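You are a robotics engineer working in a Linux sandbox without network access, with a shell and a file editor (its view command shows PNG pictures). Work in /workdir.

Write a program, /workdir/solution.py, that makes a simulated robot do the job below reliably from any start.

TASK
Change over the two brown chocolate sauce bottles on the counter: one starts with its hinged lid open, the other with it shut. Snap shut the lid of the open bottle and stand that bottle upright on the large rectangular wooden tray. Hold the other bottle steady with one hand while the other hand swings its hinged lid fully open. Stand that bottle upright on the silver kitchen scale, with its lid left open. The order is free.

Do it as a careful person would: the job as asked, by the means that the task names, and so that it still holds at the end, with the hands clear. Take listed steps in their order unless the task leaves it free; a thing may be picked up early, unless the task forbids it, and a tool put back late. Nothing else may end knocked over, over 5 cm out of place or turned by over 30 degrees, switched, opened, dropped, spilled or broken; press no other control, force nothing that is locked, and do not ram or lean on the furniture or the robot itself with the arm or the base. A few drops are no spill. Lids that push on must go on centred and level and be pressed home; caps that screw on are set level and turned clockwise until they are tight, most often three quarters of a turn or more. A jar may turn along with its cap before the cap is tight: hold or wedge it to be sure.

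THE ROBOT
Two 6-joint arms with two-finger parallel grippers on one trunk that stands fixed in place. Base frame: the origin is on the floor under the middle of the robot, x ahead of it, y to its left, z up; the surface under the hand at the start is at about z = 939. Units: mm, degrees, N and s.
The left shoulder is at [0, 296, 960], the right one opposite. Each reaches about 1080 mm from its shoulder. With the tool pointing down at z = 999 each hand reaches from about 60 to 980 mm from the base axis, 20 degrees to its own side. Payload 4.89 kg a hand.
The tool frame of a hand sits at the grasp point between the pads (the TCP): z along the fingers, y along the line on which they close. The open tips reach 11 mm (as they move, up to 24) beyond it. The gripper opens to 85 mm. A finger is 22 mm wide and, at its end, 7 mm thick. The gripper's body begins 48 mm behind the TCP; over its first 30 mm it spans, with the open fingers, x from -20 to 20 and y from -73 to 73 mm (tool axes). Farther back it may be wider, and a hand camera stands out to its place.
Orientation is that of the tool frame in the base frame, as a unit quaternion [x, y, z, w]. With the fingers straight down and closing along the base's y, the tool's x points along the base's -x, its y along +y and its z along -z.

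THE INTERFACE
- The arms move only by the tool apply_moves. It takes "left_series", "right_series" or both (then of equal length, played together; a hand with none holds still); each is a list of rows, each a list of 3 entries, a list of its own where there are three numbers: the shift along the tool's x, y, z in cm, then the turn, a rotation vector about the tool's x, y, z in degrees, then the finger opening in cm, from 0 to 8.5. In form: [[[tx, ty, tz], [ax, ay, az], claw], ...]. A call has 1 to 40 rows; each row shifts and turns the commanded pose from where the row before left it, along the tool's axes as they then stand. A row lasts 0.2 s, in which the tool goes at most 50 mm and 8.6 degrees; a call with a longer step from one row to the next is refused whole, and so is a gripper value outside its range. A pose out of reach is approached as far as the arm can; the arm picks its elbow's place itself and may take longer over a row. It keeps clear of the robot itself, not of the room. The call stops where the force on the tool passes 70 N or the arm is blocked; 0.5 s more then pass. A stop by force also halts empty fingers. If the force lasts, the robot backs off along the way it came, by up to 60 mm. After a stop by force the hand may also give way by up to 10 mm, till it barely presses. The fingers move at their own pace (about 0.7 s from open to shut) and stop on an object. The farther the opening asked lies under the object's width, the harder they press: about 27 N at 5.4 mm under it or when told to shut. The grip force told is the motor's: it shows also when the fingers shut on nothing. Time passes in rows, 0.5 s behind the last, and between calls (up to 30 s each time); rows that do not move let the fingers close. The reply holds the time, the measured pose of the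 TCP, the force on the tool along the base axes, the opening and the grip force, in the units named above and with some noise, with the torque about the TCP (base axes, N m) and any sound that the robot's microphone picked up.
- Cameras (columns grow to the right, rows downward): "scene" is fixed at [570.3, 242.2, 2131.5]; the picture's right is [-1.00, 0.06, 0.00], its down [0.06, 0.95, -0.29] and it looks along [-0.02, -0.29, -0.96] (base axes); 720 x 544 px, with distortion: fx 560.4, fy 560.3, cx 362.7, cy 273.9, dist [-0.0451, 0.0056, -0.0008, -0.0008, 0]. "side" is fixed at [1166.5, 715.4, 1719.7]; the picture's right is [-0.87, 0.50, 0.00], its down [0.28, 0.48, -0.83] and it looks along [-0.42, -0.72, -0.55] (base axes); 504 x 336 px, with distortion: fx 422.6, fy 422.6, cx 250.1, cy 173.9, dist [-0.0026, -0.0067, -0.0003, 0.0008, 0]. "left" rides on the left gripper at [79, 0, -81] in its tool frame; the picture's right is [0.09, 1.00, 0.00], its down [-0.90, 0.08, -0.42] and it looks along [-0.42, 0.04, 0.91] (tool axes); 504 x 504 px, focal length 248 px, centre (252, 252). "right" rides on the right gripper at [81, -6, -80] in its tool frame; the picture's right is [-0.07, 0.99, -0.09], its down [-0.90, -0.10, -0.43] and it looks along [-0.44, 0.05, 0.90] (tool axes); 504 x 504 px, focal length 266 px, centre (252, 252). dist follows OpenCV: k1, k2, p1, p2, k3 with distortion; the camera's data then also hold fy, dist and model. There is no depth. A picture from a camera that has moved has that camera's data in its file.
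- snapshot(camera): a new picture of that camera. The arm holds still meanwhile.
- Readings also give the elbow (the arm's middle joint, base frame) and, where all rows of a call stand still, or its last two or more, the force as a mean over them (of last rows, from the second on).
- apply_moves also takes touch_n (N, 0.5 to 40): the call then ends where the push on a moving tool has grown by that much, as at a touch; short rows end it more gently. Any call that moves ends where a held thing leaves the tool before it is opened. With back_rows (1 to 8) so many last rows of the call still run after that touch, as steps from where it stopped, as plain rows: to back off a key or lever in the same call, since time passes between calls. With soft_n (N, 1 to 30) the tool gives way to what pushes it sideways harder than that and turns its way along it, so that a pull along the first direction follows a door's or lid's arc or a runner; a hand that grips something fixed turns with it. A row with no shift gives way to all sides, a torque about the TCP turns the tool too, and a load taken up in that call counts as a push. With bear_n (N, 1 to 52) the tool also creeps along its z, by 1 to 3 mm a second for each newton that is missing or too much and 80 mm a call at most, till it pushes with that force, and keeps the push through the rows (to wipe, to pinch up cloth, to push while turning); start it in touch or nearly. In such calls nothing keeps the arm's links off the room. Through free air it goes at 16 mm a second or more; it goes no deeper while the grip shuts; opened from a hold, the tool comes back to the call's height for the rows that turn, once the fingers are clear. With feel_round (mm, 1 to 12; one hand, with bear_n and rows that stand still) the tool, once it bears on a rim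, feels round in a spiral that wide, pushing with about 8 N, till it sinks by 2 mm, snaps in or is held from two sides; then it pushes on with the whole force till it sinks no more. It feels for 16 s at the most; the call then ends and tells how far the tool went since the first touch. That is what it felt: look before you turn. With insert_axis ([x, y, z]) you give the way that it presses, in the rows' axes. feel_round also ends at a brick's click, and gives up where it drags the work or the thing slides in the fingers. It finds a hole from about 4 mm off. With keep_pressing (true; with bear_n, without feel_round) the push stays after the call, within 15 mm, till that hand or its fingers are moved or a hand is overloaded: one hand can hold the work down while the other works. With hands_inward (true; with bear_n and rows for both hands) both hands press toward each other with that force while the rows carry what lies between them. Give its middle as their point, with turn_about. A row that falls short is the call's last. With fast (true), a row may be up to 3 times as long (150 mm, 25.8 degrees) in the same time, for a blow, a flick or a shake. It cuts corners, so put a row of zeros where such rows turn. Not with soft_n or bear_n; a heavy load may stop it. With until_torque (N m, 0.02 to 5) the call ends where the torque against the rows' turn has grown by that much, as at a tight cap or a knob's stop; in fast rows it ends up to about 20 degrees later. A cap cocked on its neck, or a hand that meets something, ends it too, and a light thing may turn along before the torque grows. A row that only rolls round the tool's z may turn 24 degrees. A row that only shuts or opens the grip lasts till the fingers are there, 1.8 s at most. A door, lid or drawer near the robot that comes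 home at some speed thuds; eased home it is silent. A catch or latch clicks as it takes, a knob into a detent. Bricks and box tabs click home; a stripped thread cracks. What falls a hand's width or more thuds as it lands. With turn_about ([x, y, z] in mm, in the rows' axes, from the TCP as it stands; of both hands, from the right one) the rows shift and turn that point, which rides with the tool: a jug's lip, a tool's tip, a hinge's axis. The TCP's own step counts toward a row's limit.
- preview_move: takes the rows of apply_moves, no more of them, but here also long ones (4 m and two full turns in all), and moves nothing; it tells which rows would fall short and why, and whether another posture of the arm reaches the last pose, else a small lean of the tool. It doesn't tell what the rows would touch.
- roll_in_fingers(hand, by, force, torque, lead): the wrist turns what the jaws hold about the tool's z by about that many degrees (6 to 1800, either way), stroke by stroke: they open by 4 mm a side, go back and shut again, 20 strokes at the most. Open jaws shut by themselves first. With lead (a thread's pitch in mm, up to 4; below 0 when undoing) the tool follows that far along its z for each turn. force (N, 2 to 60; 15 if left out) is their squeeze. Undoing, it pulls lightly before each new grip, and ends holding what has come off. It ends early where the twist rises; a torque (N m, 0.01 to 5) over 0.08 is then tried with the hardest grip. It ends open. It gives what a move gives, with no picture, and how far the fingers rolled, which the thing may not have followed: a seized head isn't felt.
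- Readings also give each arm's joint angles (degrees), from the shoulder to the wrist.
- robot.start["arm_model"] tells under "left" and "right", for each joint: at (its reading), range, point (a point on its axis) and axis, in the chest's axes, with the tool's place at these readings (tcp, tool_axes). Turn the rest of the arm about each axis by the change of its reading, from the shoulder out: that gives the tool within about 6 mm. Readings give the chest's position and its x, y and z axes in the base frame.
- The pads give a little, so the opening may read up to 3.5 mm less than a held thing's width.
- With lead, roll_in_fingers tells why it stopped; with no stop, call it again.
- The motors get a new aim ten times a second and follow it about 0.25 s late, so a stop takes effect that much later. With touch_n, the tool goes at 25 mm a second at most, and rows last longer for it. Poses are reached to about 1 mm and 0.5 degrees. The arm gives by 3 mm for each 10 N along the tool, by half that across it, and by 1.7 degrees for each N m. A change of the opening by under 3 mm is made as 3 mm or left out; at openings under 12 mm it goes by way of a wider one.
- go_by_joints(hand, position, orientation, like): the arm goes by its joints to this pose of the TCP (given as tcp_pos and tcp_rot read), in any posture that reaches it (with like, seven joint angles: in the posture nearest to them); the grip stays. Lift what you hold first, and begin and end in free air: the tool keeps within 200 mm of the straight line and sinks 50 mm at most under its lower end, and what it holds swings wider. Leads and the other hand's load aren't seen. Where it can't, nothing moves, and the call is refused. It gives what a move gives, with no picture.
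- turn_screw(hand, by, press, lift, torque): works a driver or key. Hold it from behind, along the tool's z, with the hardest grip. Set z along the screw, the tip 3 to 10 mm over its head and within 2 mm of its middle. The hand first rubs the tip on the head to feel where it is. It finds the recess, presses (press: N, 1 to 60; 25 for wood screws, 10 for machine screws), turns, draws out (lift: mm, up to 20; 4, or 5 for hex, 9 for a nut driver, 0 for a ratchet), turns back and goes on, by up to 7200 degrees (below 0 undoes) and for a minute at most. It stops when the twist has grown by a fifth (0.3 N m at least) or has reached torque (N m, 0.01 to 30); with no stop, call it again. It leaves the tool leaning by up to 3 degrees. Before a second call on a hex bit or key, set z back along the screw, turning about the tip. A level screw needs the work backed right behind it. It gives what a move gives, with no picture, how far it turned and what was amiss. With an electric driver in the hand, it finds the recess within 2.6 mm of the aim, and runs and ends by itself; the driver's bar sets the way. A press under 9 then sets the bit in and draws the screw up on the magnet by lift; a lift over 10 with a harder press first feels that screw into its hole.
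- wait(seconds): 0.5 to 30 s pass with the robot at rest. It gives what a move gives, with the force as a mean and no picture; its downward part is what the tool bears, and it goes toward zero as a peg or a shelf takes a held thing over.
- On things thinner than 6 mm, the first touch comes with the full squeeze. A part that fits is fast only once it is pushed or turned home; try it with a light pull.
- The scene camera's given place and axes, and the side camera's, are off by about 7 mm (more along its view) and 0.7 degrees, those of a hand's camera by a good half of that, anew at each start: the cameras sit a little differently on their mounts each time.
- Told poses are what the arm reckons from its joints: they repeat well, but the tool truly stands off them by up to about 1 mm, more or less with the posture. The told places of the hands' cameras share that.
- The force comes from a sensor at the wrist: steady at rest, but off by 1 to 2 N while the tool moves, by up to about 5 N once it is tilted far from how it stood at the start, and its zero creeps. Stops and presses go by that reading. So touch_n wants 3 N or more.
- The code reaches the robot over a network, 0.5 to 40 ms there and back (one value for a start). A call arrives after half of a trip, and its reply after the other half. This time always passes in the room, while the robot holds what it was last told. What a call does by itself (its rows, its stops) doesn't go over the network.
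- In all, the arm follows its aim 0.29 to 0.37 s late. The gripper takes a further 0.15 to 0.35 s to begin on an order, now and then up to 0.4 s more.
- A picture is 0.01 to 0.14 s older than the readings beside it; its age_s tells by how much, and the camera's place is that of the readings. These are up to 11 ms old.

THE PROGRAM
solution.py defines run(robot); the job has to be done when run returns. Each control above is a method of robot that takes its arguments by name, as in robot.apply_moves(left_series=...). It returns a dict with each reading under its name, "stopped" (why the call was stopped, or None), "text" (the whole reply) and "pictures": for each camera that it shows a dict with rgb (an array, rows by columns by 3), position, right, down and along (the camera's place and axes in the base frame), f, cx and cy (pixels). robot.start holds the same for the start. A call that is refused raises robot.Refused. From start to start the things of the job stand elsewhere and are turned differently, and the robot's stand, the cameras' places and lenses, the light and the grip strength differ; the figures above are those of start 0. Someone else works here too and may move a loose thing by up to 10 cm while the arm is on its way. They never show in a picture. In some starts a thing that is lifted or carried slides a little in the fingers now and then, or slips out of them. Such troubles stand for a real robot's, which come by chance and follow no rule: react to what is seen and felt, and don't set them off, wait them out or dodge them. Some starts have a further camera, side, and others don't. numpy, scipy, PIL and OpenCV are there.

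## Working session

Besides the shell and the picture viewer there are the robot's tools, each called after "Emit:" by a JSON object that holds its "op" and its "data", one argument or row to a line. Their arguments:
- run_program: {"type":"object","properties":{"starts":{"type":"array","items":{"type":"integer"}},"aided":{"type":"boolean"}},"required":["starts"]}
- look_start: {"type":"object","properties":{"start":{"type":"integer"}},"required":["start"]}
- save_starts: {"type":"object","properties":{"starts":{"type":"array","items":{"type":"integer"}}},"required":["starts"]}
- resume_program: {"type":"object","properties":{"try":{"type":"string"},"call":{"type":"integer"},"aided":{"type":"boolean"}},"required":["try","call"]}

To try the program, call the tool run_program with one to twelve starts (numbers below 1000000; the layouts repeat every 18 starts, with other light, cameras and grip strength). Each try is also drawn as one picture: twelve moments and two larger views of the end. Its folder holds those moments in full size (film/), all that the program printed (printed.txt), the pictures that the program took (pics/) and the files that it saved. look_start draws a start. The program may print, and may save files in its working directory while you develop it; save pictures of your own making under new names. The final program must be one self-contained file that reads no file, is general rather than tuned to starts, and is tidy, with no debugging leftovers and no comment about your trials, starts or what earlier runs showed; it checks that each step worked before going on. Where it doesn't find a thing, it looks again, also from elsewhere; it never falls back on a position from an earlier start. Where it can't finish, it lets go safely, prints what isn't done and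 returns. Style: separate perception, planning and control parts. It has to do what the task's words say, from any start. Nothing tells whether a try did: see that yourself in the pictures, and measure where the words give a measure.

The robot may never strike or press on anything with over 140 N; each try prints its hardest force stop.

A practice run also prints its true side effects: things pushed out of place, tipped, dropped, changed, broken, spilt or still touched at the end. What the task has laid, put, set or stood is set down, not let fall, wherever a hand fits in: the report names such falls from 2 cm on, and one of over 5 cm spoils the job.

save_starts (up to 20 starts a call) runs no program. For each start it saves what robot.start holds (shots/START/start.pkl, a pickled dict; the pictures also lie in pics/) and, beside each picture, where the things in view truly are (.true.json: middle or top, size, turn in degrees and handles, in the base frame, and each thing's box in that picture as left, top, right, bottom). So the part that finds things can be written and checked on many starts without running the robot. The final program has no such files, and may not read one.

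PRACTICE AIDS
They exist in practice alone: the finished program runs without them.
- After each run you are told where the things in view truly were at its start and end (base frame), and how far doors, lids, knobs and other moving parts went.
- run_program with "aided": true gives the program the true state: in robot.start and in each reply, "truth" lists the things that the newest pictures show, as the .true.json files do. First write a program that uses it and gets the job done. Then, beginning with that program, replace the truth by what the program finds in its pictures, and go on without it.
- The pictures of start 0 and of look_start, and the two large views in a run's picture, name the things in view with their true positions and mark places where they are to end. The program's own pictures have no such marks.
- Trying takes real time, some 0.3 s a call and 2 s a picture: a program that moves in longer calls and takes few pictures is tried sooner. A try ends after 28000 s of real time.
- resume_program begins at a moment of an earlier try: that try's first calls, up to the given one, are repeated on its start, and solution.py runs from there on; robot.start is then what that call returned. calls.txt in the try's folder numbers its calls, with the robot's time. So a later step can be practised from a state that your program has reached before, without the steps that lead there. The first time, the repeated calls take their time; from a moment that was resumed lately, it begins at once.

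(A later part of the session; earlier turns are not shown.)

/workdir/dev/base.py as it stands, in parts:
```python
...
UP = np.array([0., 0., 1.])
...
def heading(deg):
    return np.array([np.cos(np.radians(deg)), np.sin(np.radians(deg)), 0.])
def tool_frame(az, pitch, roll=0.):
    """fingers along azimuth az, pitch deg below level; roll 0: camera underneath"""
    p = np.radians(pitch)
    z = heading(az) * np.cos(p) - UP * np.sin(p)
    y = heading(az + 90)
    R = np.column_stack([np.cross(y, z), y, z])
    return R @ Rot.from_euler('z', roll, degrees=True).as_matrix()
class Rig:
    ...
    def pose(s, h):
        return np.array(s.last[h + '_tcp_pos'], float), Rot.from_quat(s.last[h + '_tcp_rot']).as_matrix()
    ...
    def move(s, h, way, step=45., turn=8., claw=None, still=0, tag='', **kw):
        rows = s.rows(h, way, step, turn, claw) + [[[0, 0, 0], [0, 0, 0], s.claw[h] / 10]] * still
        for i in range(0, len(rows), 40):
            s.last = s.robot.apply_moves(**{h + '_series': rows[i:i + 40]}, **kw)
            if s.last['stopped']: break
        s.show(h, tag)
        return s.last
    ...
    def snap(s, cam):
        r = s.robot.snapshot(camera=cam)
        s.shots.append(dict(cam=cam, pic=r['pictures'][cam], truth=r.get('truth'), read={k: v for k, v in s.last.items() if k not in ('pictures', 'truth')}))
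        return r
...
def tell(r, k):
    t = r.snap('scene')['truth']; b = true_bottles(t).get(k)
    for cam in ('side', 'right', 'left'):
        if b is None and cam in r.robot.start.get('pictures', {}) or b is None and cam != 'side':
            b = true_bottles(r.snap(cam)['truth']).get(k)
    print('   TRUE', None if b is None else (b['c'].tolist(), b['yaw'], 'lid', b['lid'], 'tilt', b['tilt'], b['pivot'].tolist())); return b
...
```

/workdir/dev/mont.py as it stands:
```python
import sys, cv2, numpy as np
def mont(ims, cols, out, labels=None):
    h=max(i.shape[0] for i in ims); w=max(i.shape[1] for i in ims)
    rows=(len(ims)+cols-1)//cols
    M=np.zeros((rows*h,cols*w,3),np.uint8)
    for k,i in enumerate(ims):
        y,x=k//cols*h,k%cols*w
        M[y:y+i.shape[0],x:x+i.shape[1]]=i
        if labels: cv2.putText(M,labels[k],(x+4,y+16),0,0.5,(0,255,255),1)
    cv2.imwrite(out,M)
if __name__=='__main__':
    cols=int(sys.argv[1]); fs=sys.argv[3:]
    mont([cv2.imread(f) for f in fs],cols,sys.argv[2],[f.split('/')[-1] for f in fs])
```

Emit:
{"op": "resume_program", "data": {
  "try": "runs/003_start7",
  "call": 24,
  "aided": true
}}

```text
start 7: the program ran to its end; ended at 57 s after 25 calls; force stops 0; side effects: syrup bottle is still touched; picture: runs/004_start7/film.png
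truly, at the start (base frame, mm): second chocolate sauce bottle flip lid middle [681.0, -237.0, 1111.0], turned to 143.0 degrees (shut 0.0, open 150.0); chocolate sauce bottle middle [675.0, -201.0, 1018.0], turned -171.0 degrees; wooden tray middle [959.0, -208.0, 966.0], turned 177.0 degrees; chocolate sauce bottle middle [535.0, 15.0, 1018.0], turned 70.0 degrees; chocolate sauce bottle flip lid middle [535.0, 15.0, 1105.0], turned to -0.0 degrees (shut 0.0, open 150.0); kitchen scale pan top [689.0, 246.0, 953.0], turned -93.0 degrees; kitchen scale tare button middle [583.0, 195.0, 954.0], slid to -0.0 (shut 0.0, open 2.0); kitchen scale middle [671.0, 246.0, 944.0], turned -93.0 degrees
truly, at the end (base frame, mm): second chocolate sauce bottle flip lid middle [681.0, -237.0, 1111.0], turned to 143.0 degrees (shut 0.0, open 150.0); chocolate sauce bottle middle [675.0, -201.0, 1018.0], turned -171.0 degrees; wooden tray middle [959.0, -208.0, 966.0], turned 177.0 degrees; chocolate sauce bottle middle [560.0, 41.0, 1018.0], turned -44.0 degrees; chocolate sauce bottle flip lid middle [562.0, 42.0, 1106.0], turned to -0.0 degrees (shut 0.0, open 150.0); kitchen scale pan top [689.0, 246.0, 953.0], turned -93.0 degrees; kitchen scale tare button middle [583.0, 195.0, 954.0], slid to -0.0 (shut 0.0, open 2.0); kitchen scale middle [671.0, 246.0, 944.0], turned -93.0 degrees; sugar pourer middle [935.0, 282.0, 1002.0], turned -34.0 degrees
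truly, parts that move: second chocolate sauce bottle flip lid turns from 0 (shut) to 150 (open) degrees: 143 at the start, 143 to 143 on the way, 143 at the end; chocolate sauce bottle flip lid turns from 0 (shut) to 150 (open) degrees: -0 at the start, -0 to 0.3 on the way, -0 at the end; kitchen scale tare button slides from 0 (shut) to 2 (open) mm: -0 at the start, -0 to -0 on the way, -0 at the end
2, -1.3]
 right 35.2 [528.7, 9.1, 1108.4] F [-2.6, -0.9, -0.7] T [-0.01, -0.19, -0.15] w 0.0 15.2  []
      edge -19.2 166.4 hold F [-2.1, 3.0, -1.2]
 right 36.6 [529.0, 10.2, 1109.9] F [-2.9, -2.0, -4.6] T [-0.13, -0.08, -0.17] w 0.0 15.2  []
      edge -18.3 167.7 hold F [-1.8, 4.7, 0.5]
 right 38.1 [528.7, 10.0, 1112.2] F [-3.4, -1.3, -9.5] T [-0.2, -0.03, -0.13] w 0.0 15.6  []
      edge -18.7 169.9 hold F [-1.2, 3.9, 3.5]
   TRUE ([561.0, 42.0, 1020.0], -44.0, 'lid', 0.3, 'tilt', 1, [575.0, 57.0, 1104.0])
 right 39.6 [529.1, 9.7, 1118.7] F [-1.6, -0.2, -0.1] T [-0.02, -0.16, -0.1] w 0.0 20.1  []
      edge -18.4 177.0 hold F [-3.5, 2.7, -1.3]
   TRUE ([560.0, 41.0, 1018.0], -44.0, 'lid', -0.0, 'tilt', 1, [575.0, 56.0, 1102.0])
 right 40.9 [529.3, 10.7, 1119.7] F [-1.6, 0.0, -0.3] T [0.0, -0.17, -0.13] w 0.0 19.9  []
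      edge -17.7 177.7 hold F [-3.7, 2.5, -1.8]
   TRUE ([560.0, 42.0, 1018.0], -44.0, 'lid', -0.0, 'tilt', 1, [575.0, 56.0, 1102.0])
 right 42.8 [531.5, 11.8, 1125.8] F [-1.8, -0.3, -0.3] T [0.01, -0.19, -0.13] w 0.0 20.3  []
      edge -15.3 183.9 hold F [-3.6, 2.2, -1.9]
   TRUE ([560.0, 42.0, 1018.0], -44.0, 'lid', -0.0, 'tilt', 1, [575.0, 56.0, 1102.0])
 right 45.2 [538.4, 20.0, 1131.6] F [-2.0, -0.3, -0.7] T [0.03, -0.22, -0.15] w 0.0 19.9  []
      edge -4.6 189.7 hold F [-3.6, 2.6, -1.8]
   TRUE ([560.0, 42.0, 1018.0], -44.0, 'lid', -0.0, 'tilt', 1, [575.0, 56.0, 1102.0])
 right 47.9 [549.8, 29.5, 1134.3] F [-2.3, -0.3, 0.2] T [-0.03, -0.19, -0.15] w 0.0 19.7  []
      edge 10.1 192.2 hold F [-3.4, 3.1, -2.0]
   TRUE ([560.0, 42.0, 1018.0], -44.0, 'lid', -0.0, 'tilt', 1, [575.0, 56.0, 1102.0])
 right 50.6 [559.1, 40.5, 1134.5] F [-2.0, -0.4, 0.0] T [0.0, -0.2, -0.15] w 0.0 19.1  []
      edge 24.5 192.5 hold F [-3.5, 2.8, -1.9]
   TRUE ([560.0, 42.0, 1018.0], -44.0, 'lid', -0.0, 'tilt', 1, [575.0, 56.0, 1102.0])
 right 53.3 [570.2, 51.6, 1131.6] F [-2.0, -0.5, 0.2] T [-0.03, -0.16, -0.12] w 0.0 19.5  []
      edge 40.2 189.6 hold F [-3.2, 3.4, -2.0]
   TRUE ([560.0, 42.0, 1018.0], -44.0, 'lid', -0.0, 'tilt', 1, [575.0, 56.0, 1102.0])
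 right 55.0 [574.1, 54.8, 1129.6] F [-2.2, -0.4, 0.3] T [-0.03, -0.18, -0.14] w 0.0 20.0  []
      edge 45.2 187.7 hold F [-3.3, 3.1, -2.4]
   TRUE ([560.0, 42.0, 1018.0], -44.0, 'lid', -0.0, 'tilt', 1, [575.0, 56.0, 1102.0])
 right 56.5 [499.3, -19.2, 1172.5] F [-1.7, 0.6, 0.2] T [-0.12, -0.08, -0.17] w 0.0 19.2  []
   TRUE ([560.0, 42.0, 1018.0], -44.0, 'lid', -0.0, 'tilt', 1, [575.0, 56.0, 1102.0])
```

```bash
cd /workdir/dev; cat > e4.py <<'EOF'
def run(robot):
    r = Rig(robot)
    L = 45.; h = 'right'; P = 20.
    spot = np.array([560., 41., 935.])
    R = tool_frame(L, P)
    edge = R @ np.array([-11, 0, 24.])
    at = lambda a, z: spot + heading(L) * a + UP * z - edge
    r.show = lambda *a: None
    def where():
        p, Q = r.pose(h); e = p + Q @ np.array([-11, 0, 24.]) - spot; F = np.array(r.last['right_ft_force']) - F0
        print('edge', round(e @ heading(L), 1), round(e[2], 1), 'F', round(F @ heading(L), 1), round(F[2], 1), 'hold', r.last['left_tcp_pos'], r.last['left_grip_width'], r.last['stopped'], [x for x in r.last['text'].split('\n') if not x.startswith(('left', 'right', 'chest', 'time'))])
    p, Q = r.pose(h)
    r.move(h, [(p - heading(L) * 20, Q), (at(-30, 161), R)], still=3); F0 = np.array(r.last['right_ft_force'])
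    for a, z in ((-19, 161), (-18, 161), (-17, 161), (-16, 161), (-16, 165), (-16, 168), (-15.5, 170), (-15, 172), (-14.5, 174), (-14, 176), (-13, 178), (-11, 184), (-5, 190), (10, 192), (25, 192), (40, 190), (45, 188)):
        r.move(h, [(at(a, z), R)], step=2, still=2); where()
        if z > 169: tell(r, 'shut')
    r.move(h, [(at(20, 230), R), (at(-60, 230), R)]); tell(r, 'shut'); r.snap('right')
EOF
cat base.py e4.py > ../solution.py
```

```text
(no output)
```

Emit:
{"op": "resume_program", "data": {
  "try": "runs/003_start7",
  "call": 24,
  "aided": true
}}

```text
start 7: the program ran to its end; ended at 65 s after 32 calls; force stops 0; side effects: syrup bottle is still touched; picture: runs/005_start7/film.png
truly, at the start (base frame, mm): second chocolate sauce bottle flip lid middle [681.0, -237.0, 1111.0], turned to 143.0 degrees (shut 0.0, open 150.0); chocolate sauce bottle middle [675.0, -201.0, 1018.0], turned -171.0 degrees; wooden tray middle [959.0, -208.0, 966.0], turned 177.0 degrees; chocolate sauce bottle middle [535.0, 15.0, 1018.0], turned 70.0 degrees; chocolate sauce bottle flip lid middle [535.0, 15.0, 1105.0], turned to -0.0 degrees (shut 0.0, open 150.0); kitchen scale pan top [689.0, 246.0, 953.0], turned -93.0 degrees; kitchen scale tare button middle [583.0, 195.0, 954.0], slid to -0.0 (shut 0.0, open 2.0); kitchen scale middle [671.0, 246.0, 944.0], turned -93.0 degrees
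truly, at the end (base frame, mm): second chocolate sauce bottle flip lid middle [681.0, -237.0, 1111.0], turned to 143.0 degrees (shut 0.0, open 150.0); chocolate sauce bottle middle [675.0, -201.0, 1018.0], turned -171.0 degrees; wooden tray middle [959.0, -208.0, 966.0], turned 177.0 degrees; chocolate sauce bottle middle [560.0, 42.0, 1018.0], turned -44.0 degrees; chocolate sauce bottle flip lid middle [589.0, 70.0, 1108.0], turned to 150.0 degrees (shut 0.0, open 150.0); kitchen scale pan top [689.0, 246.0, 953.0], turned -93.0 degrees; kitchen scale tare button middle [583.0, 195.0, 954.0], slid to -0.0 (shut 0.0, open 2.0); kitchen scale middle [671.0, 246.0, 944.0], turned -93.0 degrees; sugar pourer middle [935.0, 282.0, 1002.0], turned -34.0 degrees
truly, parts that move: second chocolate sauce bottle flip lid turns from 0 (shut) to 150 (open) degrees: 143 at the start, 143 to 143 on the way, 143 at the end; chocolate sauce bottle flip lid turns from 0 (shut) to 150 (open) degrees: -0 at the start, -0 to 150 on the way, 150 at the end; kitchen scale tare button slides from 0 (shut) to 2 (open) mm: -0 at the start, -0 to -0 on the way, -0 at the end
edge -19.1 161.1 F -0.4 -0.3 hold [551.9, 50.0, 1022.9] 45.5 None []
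edge -18.1 160.6 F -0.5 -0.2 hold [551.9, 50.0, 1022.9] 45.5 None []
edge -16.9 161.0 F -1.8 -0.3 hold [552.3, 50.1, 1022.9] 45.5 None []
edge -16.7 162.0 F -2.3 0.2 hold [552.2, 50.4, 1022.9] 45.5 None []
edge -16.1 163.5 F -3.5 -0.4 hold [552.5, 50.7, 1023.0] 45.5 None []
edge -15.5 166.8 F -4.0 -0.6 hold [552.7, 50.6, 1023.1] 45.5 None []
edge -15.2 168.4 F -3.3 -3.8 hold [552.7, 50.5, 1024.3] 45.5 None []
   TRUE ([561.0, 42.0, 1020.0], -44.0, 'lid', 0.2, 'tilt', 1, [575.0, 57.0, 1103.0])
edge -15.3 170.5 F -3.0 -10.6 hold [552.4, 50.6, 1026.1] 45.5 None []
   TRUE ([561.0, 42.0, 1021.0], -44.0, 'lid', 0.4, 'tilt', 1, [576.0, 57.0, 1105.0])
edge -14.3 179.0 F 0.3 -0.5 hold [551.6, 49.7, 1022.7] 45.5 None []
   TRUE ([560.0, 41.0, 1018.0], -44.0, 'lid', 19.9, 'tilt', 1, [575.0, 55.0, 1102.0])
edge -13.8 176.0 F -0.1 0.0 hold [551.7, 49.7, 1022.7] 45.5 None []
   TRUE ([560.0, 41.0, 1018.0], -44.0, 'lid', 19.9, 'tilt', 1, [575.0, 56.0, 1102.0])
edge -12.6 178.3 F -0.1 -0.1 hold [551.7, 49.7, 1022.7] 45.5 None []
   TRUE ([560.0, 41.0, 1018.0], -44.0, 'lid', 19.9, 'tilt', 1, [575.0, 56.0, 1102.0])
edge -11.1 183.9 F -0.4 -0.6 hold [551.7, 49.8, 1022.7] 45.5 None []
   TRUE ([560.0, 41.0, 1018.0], -44.0, 'lid', 28.1, 'tilt', 1, [575.0, 56.0, 1102.0])
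edge -5.1 190.2 F -0.4 -0.3 hold [551.9, 49.9, 1022.6] 45.5 None []
   TRUE ([560.0, 42.0, 1018.0], -44.0, 'lid', 42.3, 'tilt', 1, [575.0, 56.0, 1102.0])
edge 10.3 192.3 F -1.0 -0.2 hold [551.9, 49.9, 1022.6] 45.5 None []
   TRUE ([560.0, 42.0, 1018.0], -44.0, 'lid', 67.9, 'tilt', 1, [575.0, 56.0, 1102.0])
edge 24.5 192.5 F -0.9 -0.1 hold [551.9, 49.9, 1022.6] 45.5 None []
   TRUE ([560.0, 42.0, 1018.0], -44.0, 'lid', 99.2, 'tilt', 1, [575.0, 56.0, 1102.0])
edge 38.2 192.6 F -5.9 3.4 hold [553.0, 51.1, 1022.9] 45.5 None []
   TRUE ([561.0, 43.0, 1018.0], -44.0, 'lid', 150.0, 'tilt', 2, [577.0, 58.0, 1102.0])
edge 43.3 191.8 F -10.3 11.3 hold [554.2, 52.7, 1022.9] 45.5 None []
   TRUE ([563.0, 45.0, 1019.0], -44.0, 'lid', 150.0, 'tilt', 3, [580.0, 62.0, 1102.0])
   TRUE ([560.0, 42.0, 1018.0], -44.0, 'lid', 150.0, 'tilt', 2, [576.0, 57.0, 1102.0])
```

Emit:
{"op": "save_starts", "data": {
  "starts": [18,19,20,21,22,23,24,25,26,27,28,29,30,31,32,33,34,35,36,37]
}}

```text
shots/18: start.pkl, pics/000_scene.true.json, pics/000_right.true.json, pics/000_left.true.json, pics/000_side.true.json
shots/19: start.pkl, pics/000_scene.true.json, pics/000_right.true.json, pics/000_left.true.json, pics/000_side.true.json
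shots/20: start.pkl, pics/000_scene.true.json, pics/000_right.true.json, pics/000_left.true.json, pics/000_side.true.json
shots/21: start.pkl, pics/000_scene.true.json, pics/000_right.true.json, pics/000_left.true.json, pics/000_side.true.json
shots/22: start.pkl, pics/000_scene.true.json, pics/000_right.true.json, pics/000_left.true.json, pics/000_side.true.json
shots/23: start.pkl, pics/000_scene.true.json, pics/000_right.true.json, pics/000_left.true.json, pics/000_side.true.json
shots/24: start.pkl, pics/000_scene.true.json, pics/000_right.true.json, pics/000_left.true.json, pics/000_side.true.json
shots/25: start.pkl, pics/000_scene.true.json, pics/000_right.true.json, pics/000_left.true.json, pics/000_side.true.json
shots/26: start.pkl, pics/000_scene.true.json, pics/000_right.true.json, pics/000_left.true.json, pics/000_side.true.json
shots/27: start.pkl, pics/000_scene.true.json, pics/000_right.true.json, pics/000_left.true.json, pics/000_side.true.json
shots/28: start.pkl, pics/000_scene.true.json, pics/000_right.true.json, pics/000_left.true.json, pics/000_side.true.json
shots/29: start.pkl, pics/000_scene.true.json, pics/000_right.true.json, pics/000_left.true.json, pics/000_side.true.json
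shots/30: start.pkl, pics/000_scene.true.json, pics/000_right.true.json, pics/000_left.true.json, pics/000_side.true.json
shots/31: start.pkl, pics/000_scene.true.json, pics/000_right.true.json, pics/000_left.true.json, pics/000_side.true.json
shots/32: start.pkl, pics/000_scene.true.json, pics/000_right.true.json, pics/000_left.true.json, pics/000_side.true.json
shots/33: start.pkl, pics/000_scene.true.json, pics/000_right.true.json, pics/000_left.true.json, pics/000_side.true.json
shots/34: start.pkl, pics/000_scene.true.json, pics/000_right.true.json, pics/000_left.true.json, pics/000_side.true.json
shots/35: start.pkl, pics/000_scene.true.json, pics/000_right.true.json, pics/000_left.true.json, pics/000_side.true.json
shots/36: start.pkl, pics/000_scene.true.json, pics/000_right.true.json, pics/000_left.true.json, pics/000_side.true.json
shots/37: start.pkl, pics/000_scene.true.json, pics/000_right.true.json, pics/000_left.true.json, pics/000_side.true.json
```

```bash
cd /workdir; python3 -c "
import json,pickle,glob
for i in list(range(18,38)):
    t={}
    for f in glob.glob(f'shots/{i}/pics/*.true.json'):
        for o in json.load(open(f))['things']: t[(o['name'],str(o.get('centre')))]=o
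    s=pickle.load(open(f'shots/{i}/start.pkl','rb'))
    print(i,len(s['pictures']),[(o.get('centre',o.get('top')),o['size'] if 'bottle' in o['name'] or 'tray' in o['name'] else '',o['yaw']) if 'size' in o else o['now'] for k,o in sorted(t.items()) if any(w in k[0] for w in ('bottle','pan','tray'))].__repr__().replace('.0',''))
"
cat > dev/feat.py <<'EOF'
import cv2,numpy as np,sys
sys.path.insert(0,'dev')
from mont import mont
fs=['shots/0/pics/000_scene.png','shots/16/pics/000_scene.png','runs/002_start1/pics/004_right.png','runs/003_start7/pics/015_left.png']
ims=[]
for f in fs:
    im=cv2.imread(f); 
    if im.shape[1]>600: im=im[40:544,60:564]
    a=cv2.GaussianBlur(im[...,::-1].astype(np.float32),(0,0),0.8)
    lum=a.sum(2); sel=(lum>np.percentile(lum,60))&(lum<np.percentile(lum,90))
    l=np.log(a+8); l-=np.median(l[sel],0)
    rg=l[...,0]-l[...,1]; gb=l[...,1]-l[...,2]
    g=lambda x,lo,hi: cv2.applyColorMap(np.clip((x-lo)/(hi-lo)*255,0,255).astype(np.uint8),cv2.COLORMAP_TURBO)
    ims+=[cv2.resize(i,(400,400)) for i in (g(l[...,1],-2,0.5),g(rg,-0.2,0.6),g(gb,-0.4,0.6),g(rg-0.7*gb,-0.2,0.4))]
mont(ims,4,'v/a.png')
EOF
python3 dev/feat.py
```

```text
18 4 [([569, -197, 1022], [72, 46, 166], 169), ([603, -9, 1022], [72, 46, 166], 121), 18, ([688, 233, 957], '', -93), 143.4, ([913, -154, 970], [460, 310, 62], 165)]
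19 4 [([651, -112, 1023], [72, 46, 166], 169), ([655, 53, 1023], [72, 46, 166], 169), -0, ([692, 360, 958], '', -85), 140.4, ([1007, 65, 971], [460, 310, 62], -172)]
20 4 [([567, -208, 1030], [72, 46, 166], 104), ([696, -302, 1030], [72, 46, 166], 113), -0, ([655, 126, 965], '', -84), 141.3, ([1052, -156, 978], [460, 310, 62], -8)]
21 4 [([509, -23, 1024], [72, 46, 166], 42), ([634, -228, 1024], [72, 46, 166], 45), 27.4, ([706, 246, 958], '', -92), 150, ([1067, -226, 971], [460, 310, 62], 4)]
22 4 [([579, -159, 1019], [72, 46, 166], 93), ([602, 96, 1019], [72, 46, 166], -11), 22.1, ([624, 301, 954], '', -85), 150, ([916, -102, 967], [460, 310, 62], 95)]
23 4 [([543, -248, 1022], [72, 46, 166], 115), ([572, -136, 1022], [72, 46, 166], 106), -0, ([651, 199, 956], '', -87), 138.9, ([930, -174, 969], [460, 310, 62], 87)]
24 4 [([483, -200, 1021], [72, 46, 166], -86), ([592, 50, 1021], [72, 46, 166], 103), -0, ([640, 326, 956], '', -86), 145.9, ([1025, 87, 969], [460, 310, 62], 5)]
25 4 [([535, 15, 1018], [72, 46, 166], 70), ([675, -201, 1018], [72, 46, 166], -171), -0, ([689, 246, 953], '', -93), 143, ([959, -208, 966], [460, 310, 62], 177)]
26 4 [([465, 96, 1030], [72, 46, 166], -167), ([509, -204, 1030], [72, 46, 166], -50), 22.1, ([682, 310, 965], '', -95), 145.5, ([919, -99, 978], [460, 310, 62], -6)]
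27 4 [([666, -105, 1020], [72, 46, 166], 87), ([743, -156, 1020], [72, 46, 166], -102), 20.7, ([787, 217, 955], '', -96), 150, ([1042, -208, 968], [460, 310, 62], -91)]
28 4 [([561, 17, 1030], [72, 46, 166], -130), ([639, -228, 1030], [72, 46, 166], 29), 11.5, ([651, 300, 965], '', -87), 141.8, ([944, -110, 978], [460, 310, 62], 177)]
29 4 [([510, -296, 1027], [72, 46, 166], -18), ([594, -75, 1027], [72, 46, 166], -21), -0, ([691, 137, 962], '', -93), 150, ([992, -224, 975], [460, 310, 62], 162)]
30 4 [([686, -26, 1021], [72, 46, 166], 81), ([710, -286, 1021], [72, 46, 166], -73), 20.8, ([792, 229, 956], '', -94), 150, ([1077, -266, 969], [460, 310, 62], -177)]
31 4 [([529, -41, 1028], [72, 46, 166], -9), ([584, -173, 1028], [72, 46, 166], -26), 24, ([706, 220, 963], '', -89), 150, ([926, -145, 976], [460, 310, 62], 95)]
32 4 [([635, 77, 1022], [72, 46, 166], -165), ([647, -124, 1022], [72, 46, 166], -78), 20.2, ([638, 228, 957], '', -90), 150, ([1033, -191, 970], [460, 310, 62], 91)]
33 4 [([529, 98, 1020], [72, 46, 166], 80), ([565, -84, 1020], [72, 46, 166], 149), -0, ([691, 340, 954], '', -92), 150, ([944, -118, 967], [460, 310, 62], 8)]
34 4 [([507, -120, 1020], [72, 46, 166], 151), ([513, 43, 1020], [72, 46, 166], 95), -0, ([641, 311, 954], '', -88), 140.2, ([997, -40, 967], [460, 310, 62], -70)]
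35 4 [([578, 77, 1028], [72, 46, 166], 36), ([693, -39, 1028], [72, 46, 166], -87), -0, ([682, 335, 963], '', -88), 150, ([1007, -32, 976], [460, 310, 62], -165)]
36 4 [([569, -197, 1022], [72, 46, 166], 169), ([603, -9, 1022], [72, 46, 166], 121), 18, ([688, 233, 957], '', -93), 143.4, ([913, -154, 970], [460, 310, 62], 165)]
37 4 [([651, -112, 1023], [72, 46, 166], 169), ([655, 53, 1023], [72, 46, 166], 169), -0, ([692, 360, 958], '', -85), 140.4, ([1007, 65, 971], [460, 310, 62], -172)]
```

View /workdir/v/a.png

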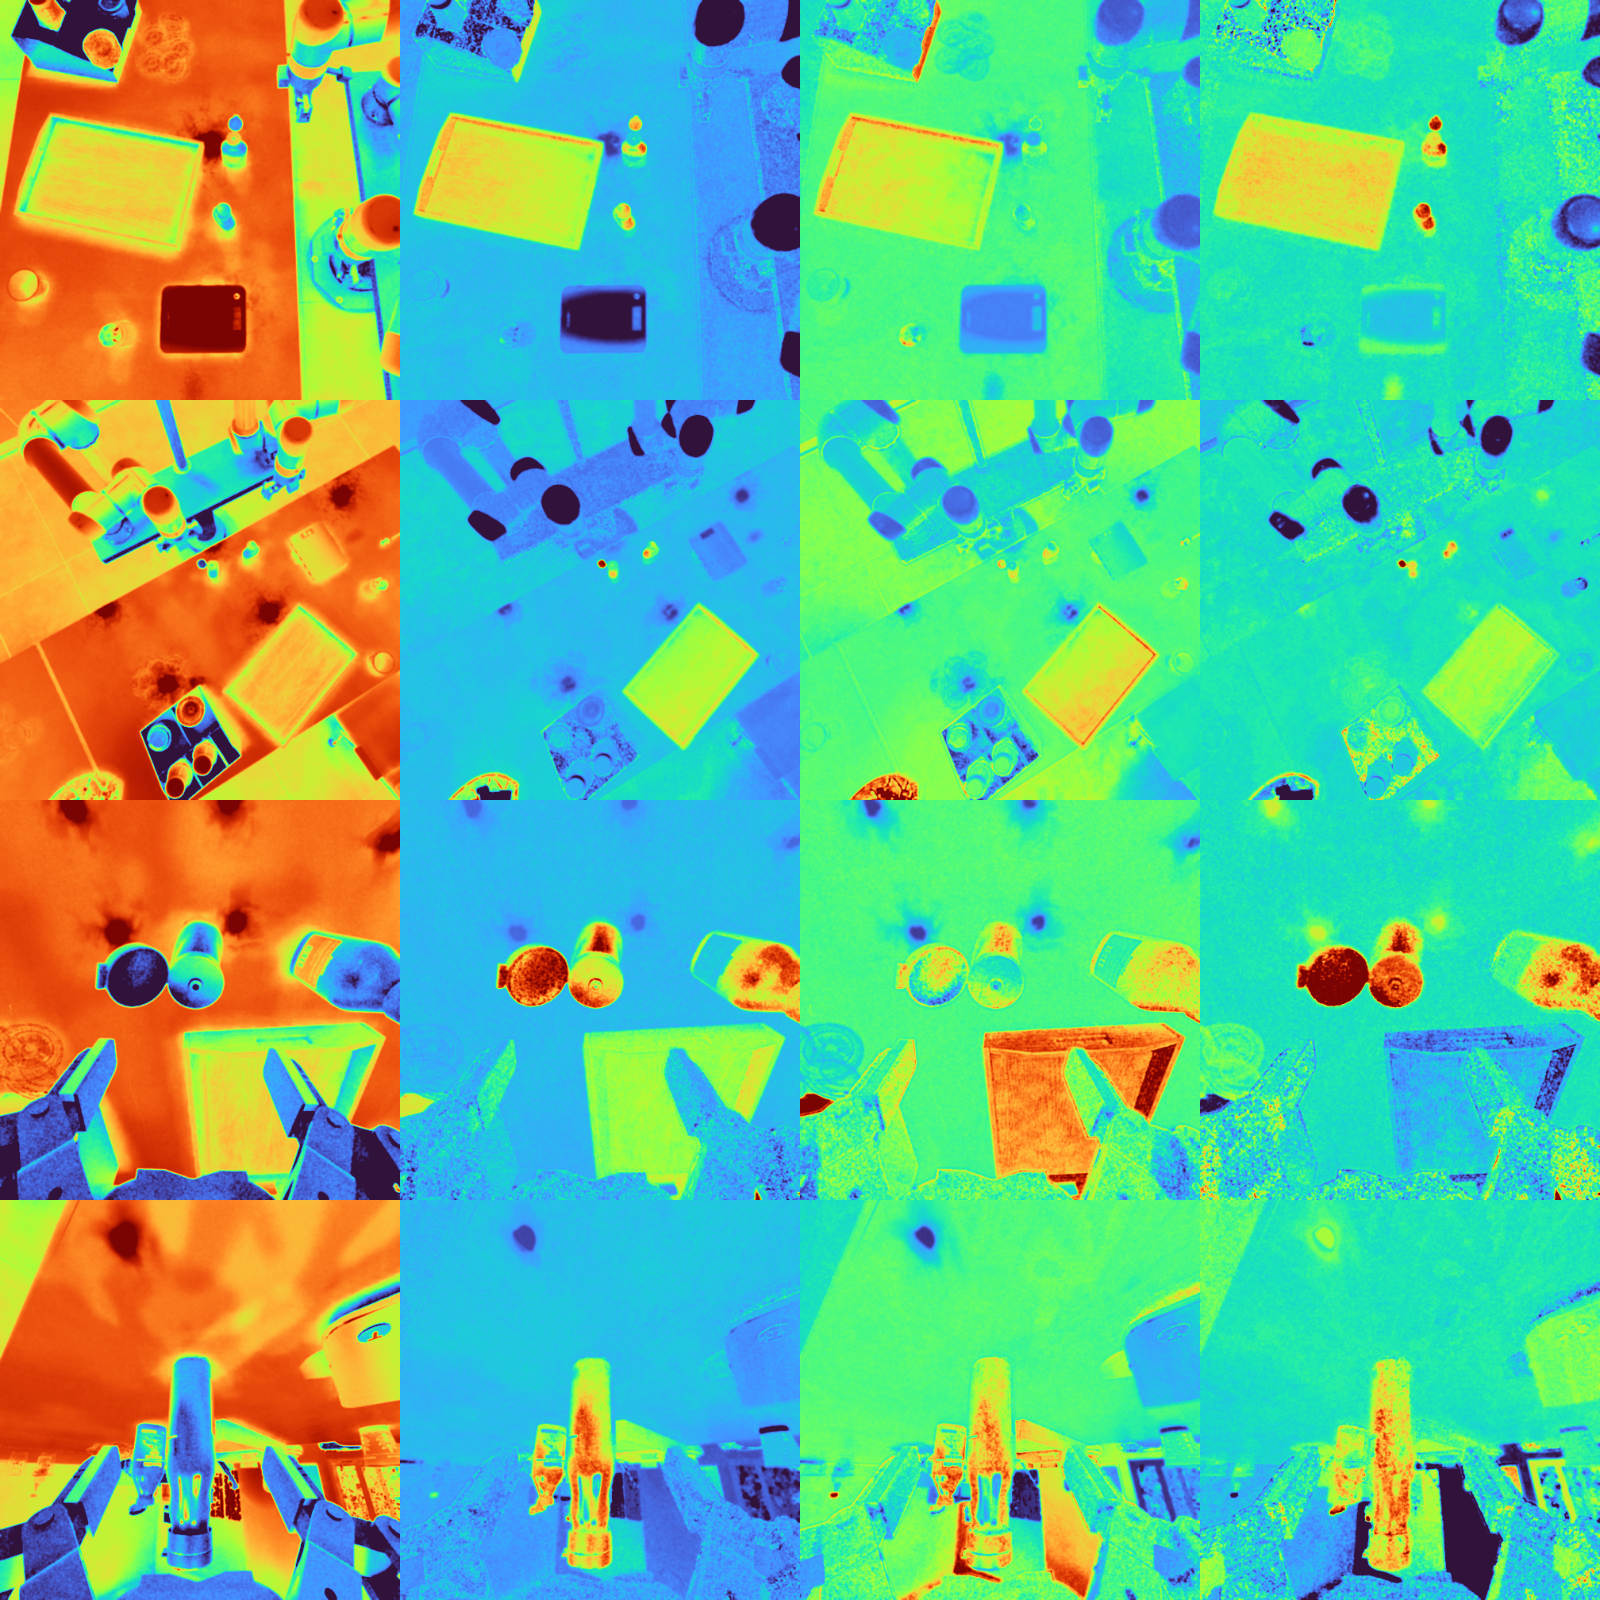

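```bash
cd /workdir; cat > dev/tri.py <<'EOF'
import pickle,numpy as np
s=pickle.load(open('shots/0/start.pkl','rb'))['pictures']
def ray(p,u,v):
    d=p['along']+p['right']*(u-p['cx'])/p['f']+p['down']*(v-p['cy'])/p['f']; return p['position'],d/np.linalg.norm(d)
for n,a,b in (('org near1',(238,55),(129,118)),('org near2',(208,143),(137,158)),('far',(75,85),(40,148)),('cup',(108,38),(63,113)),('tray c',(317,218),(238,180)),('tray c',(286,353),(268,254)),('tray c',(79,311),(82,278))):
    A=np.zeros((3,3));B=np.zeros(3)
    for o,d in (ray(s['scene'],*a),ray(s['side'],*b)):
        M=np.eye(3)-np.outer(d,d);A+=M;B+=M@o
    print(n,(np.linalg.solve(A,B)-[0,0,939]).round())
import cv2,sys
sys.path.insert(0,'dev')
from mont import mont
ims=[]
for i in range(18,38):
    p=pickle.load(open(f'shots/{i}/start.pkl','rb'))['pictures']['scene']
    ims.append(cv2.resize(p['rgb'][...,::-1],(360,272),interpolation=cv2.INTER_AREA)); print(i,p['position'],p['f'],p['model'],p['dist'][:2],end=' | ')
mont(ims,5,'v/a.png',[str(i) for i in range(18,38)])
from scipy.spatial.transform import Rotation as R
C=[]
for i in range(38):
    s=pickle.load(open(f'shots/{i}/start.pkl','rb'))
    for h in ('left','right'):
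        p=s['pictures'][h]; M=R.from_quat(s[h+'_tcp_rot']).as_matrix()
        C.append([*(M.T@(p['position']-s[h+'_tcp_pos'])),*(M.T@p['along']),(M.T@p['right'])[0],p['f'],'dist' in p])
print();print(np.min(C,0).round(2),np.max(C,0).round(2))
EOF
python3 dev/tri.py
```

```text
org near1 [ 833. -672.   93.]
org near2 [ 892. -445.   71.]
far [1160. -562.  132.]
cup [1066. -628.  197.]
tray c [ 645. -258.   19.]
tray c [723.  41.  -9.]
tray c [1160.  -73.   28.]
18 [ 970.3   47.7 2155.5] 559.9 radial [0.0109 0.0039] | 19 [ 764.1  -36.9 2152.1] 573.2 radial [-0.0424  0.0246] | 20 [1041.9  116.4 2187.2] 611.2 radial [-0.0509  0.0128] | 21 [ 423.7  211.  2189.6] 545.6 radial [-0.0476  0.0246] | 22 [ 816.4  231.1 2146.9] 629.3 radial [-0.0027 -0.0158] | 23 [ 788.9  288.9 2123.4] 640.4 radial [-0.0472 -0.0039] | 24 [ 430.3  275.9 2162.8] 526.5 radial [-0.0297  0.0179] | 25 [ 948.7 -241.2 2163.6] 419.3 radial [-0.0193  0.0015] | 26 [ 814.5 -298.9 2139.8] 462.3 radial [ 0.012 -0.024] | 27 [ 955.6  159.4 2167.7] 601.2 radial [0.0035 0.0029] | 28 [ 826.8  311.8 2163.3] 654.3 radial [-0.0378  0.0116] | 29 [ 769.3   78.5 2217.7] 612.6 radial [-0.0272  0.0115] | 30 [ 655.2  -35.4 2242.2] 459.6 radial [ 0.0154 -0.0033] | 31 [ 491.5 -158.  2156.4] 694.2 radial [-0.0101 -0.0085] | 32 [ 774.5 -339.  2242.6] 490.5 radial [-0.0447  0.0117] | 33 [ 990.9  178.6 2189.5] 622.6 radial [-0.0011  0.0117] | 34 [1144.9  -49.3 2154.2] 421.6 radial [-0.0139  0.0122] | 35 [ 706.   -86.  2202.2] 579.2 radial [-0.0244  0.0181] | 36 [ 713.7 -143.  2174.9] 429.2 radial [-0.0235  0.014 ] | 37 [1028.   143.7 2143. ] 421.1 radial [-0.0037 -0.001 ] | 
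[ 7.470e+01 -6.100e+00 -8.413e+01 -5.000e-01 -7.000e-02  8.600e-01
 -1.000e-01  2.270e+02  0.000e+00] [ 8.630e+01  6.700e+00 -7.570e+01 -3.500e-01  7.000e-02  9.300e-01
  1.000e-01  2.881e+02  0.000e+00]
```

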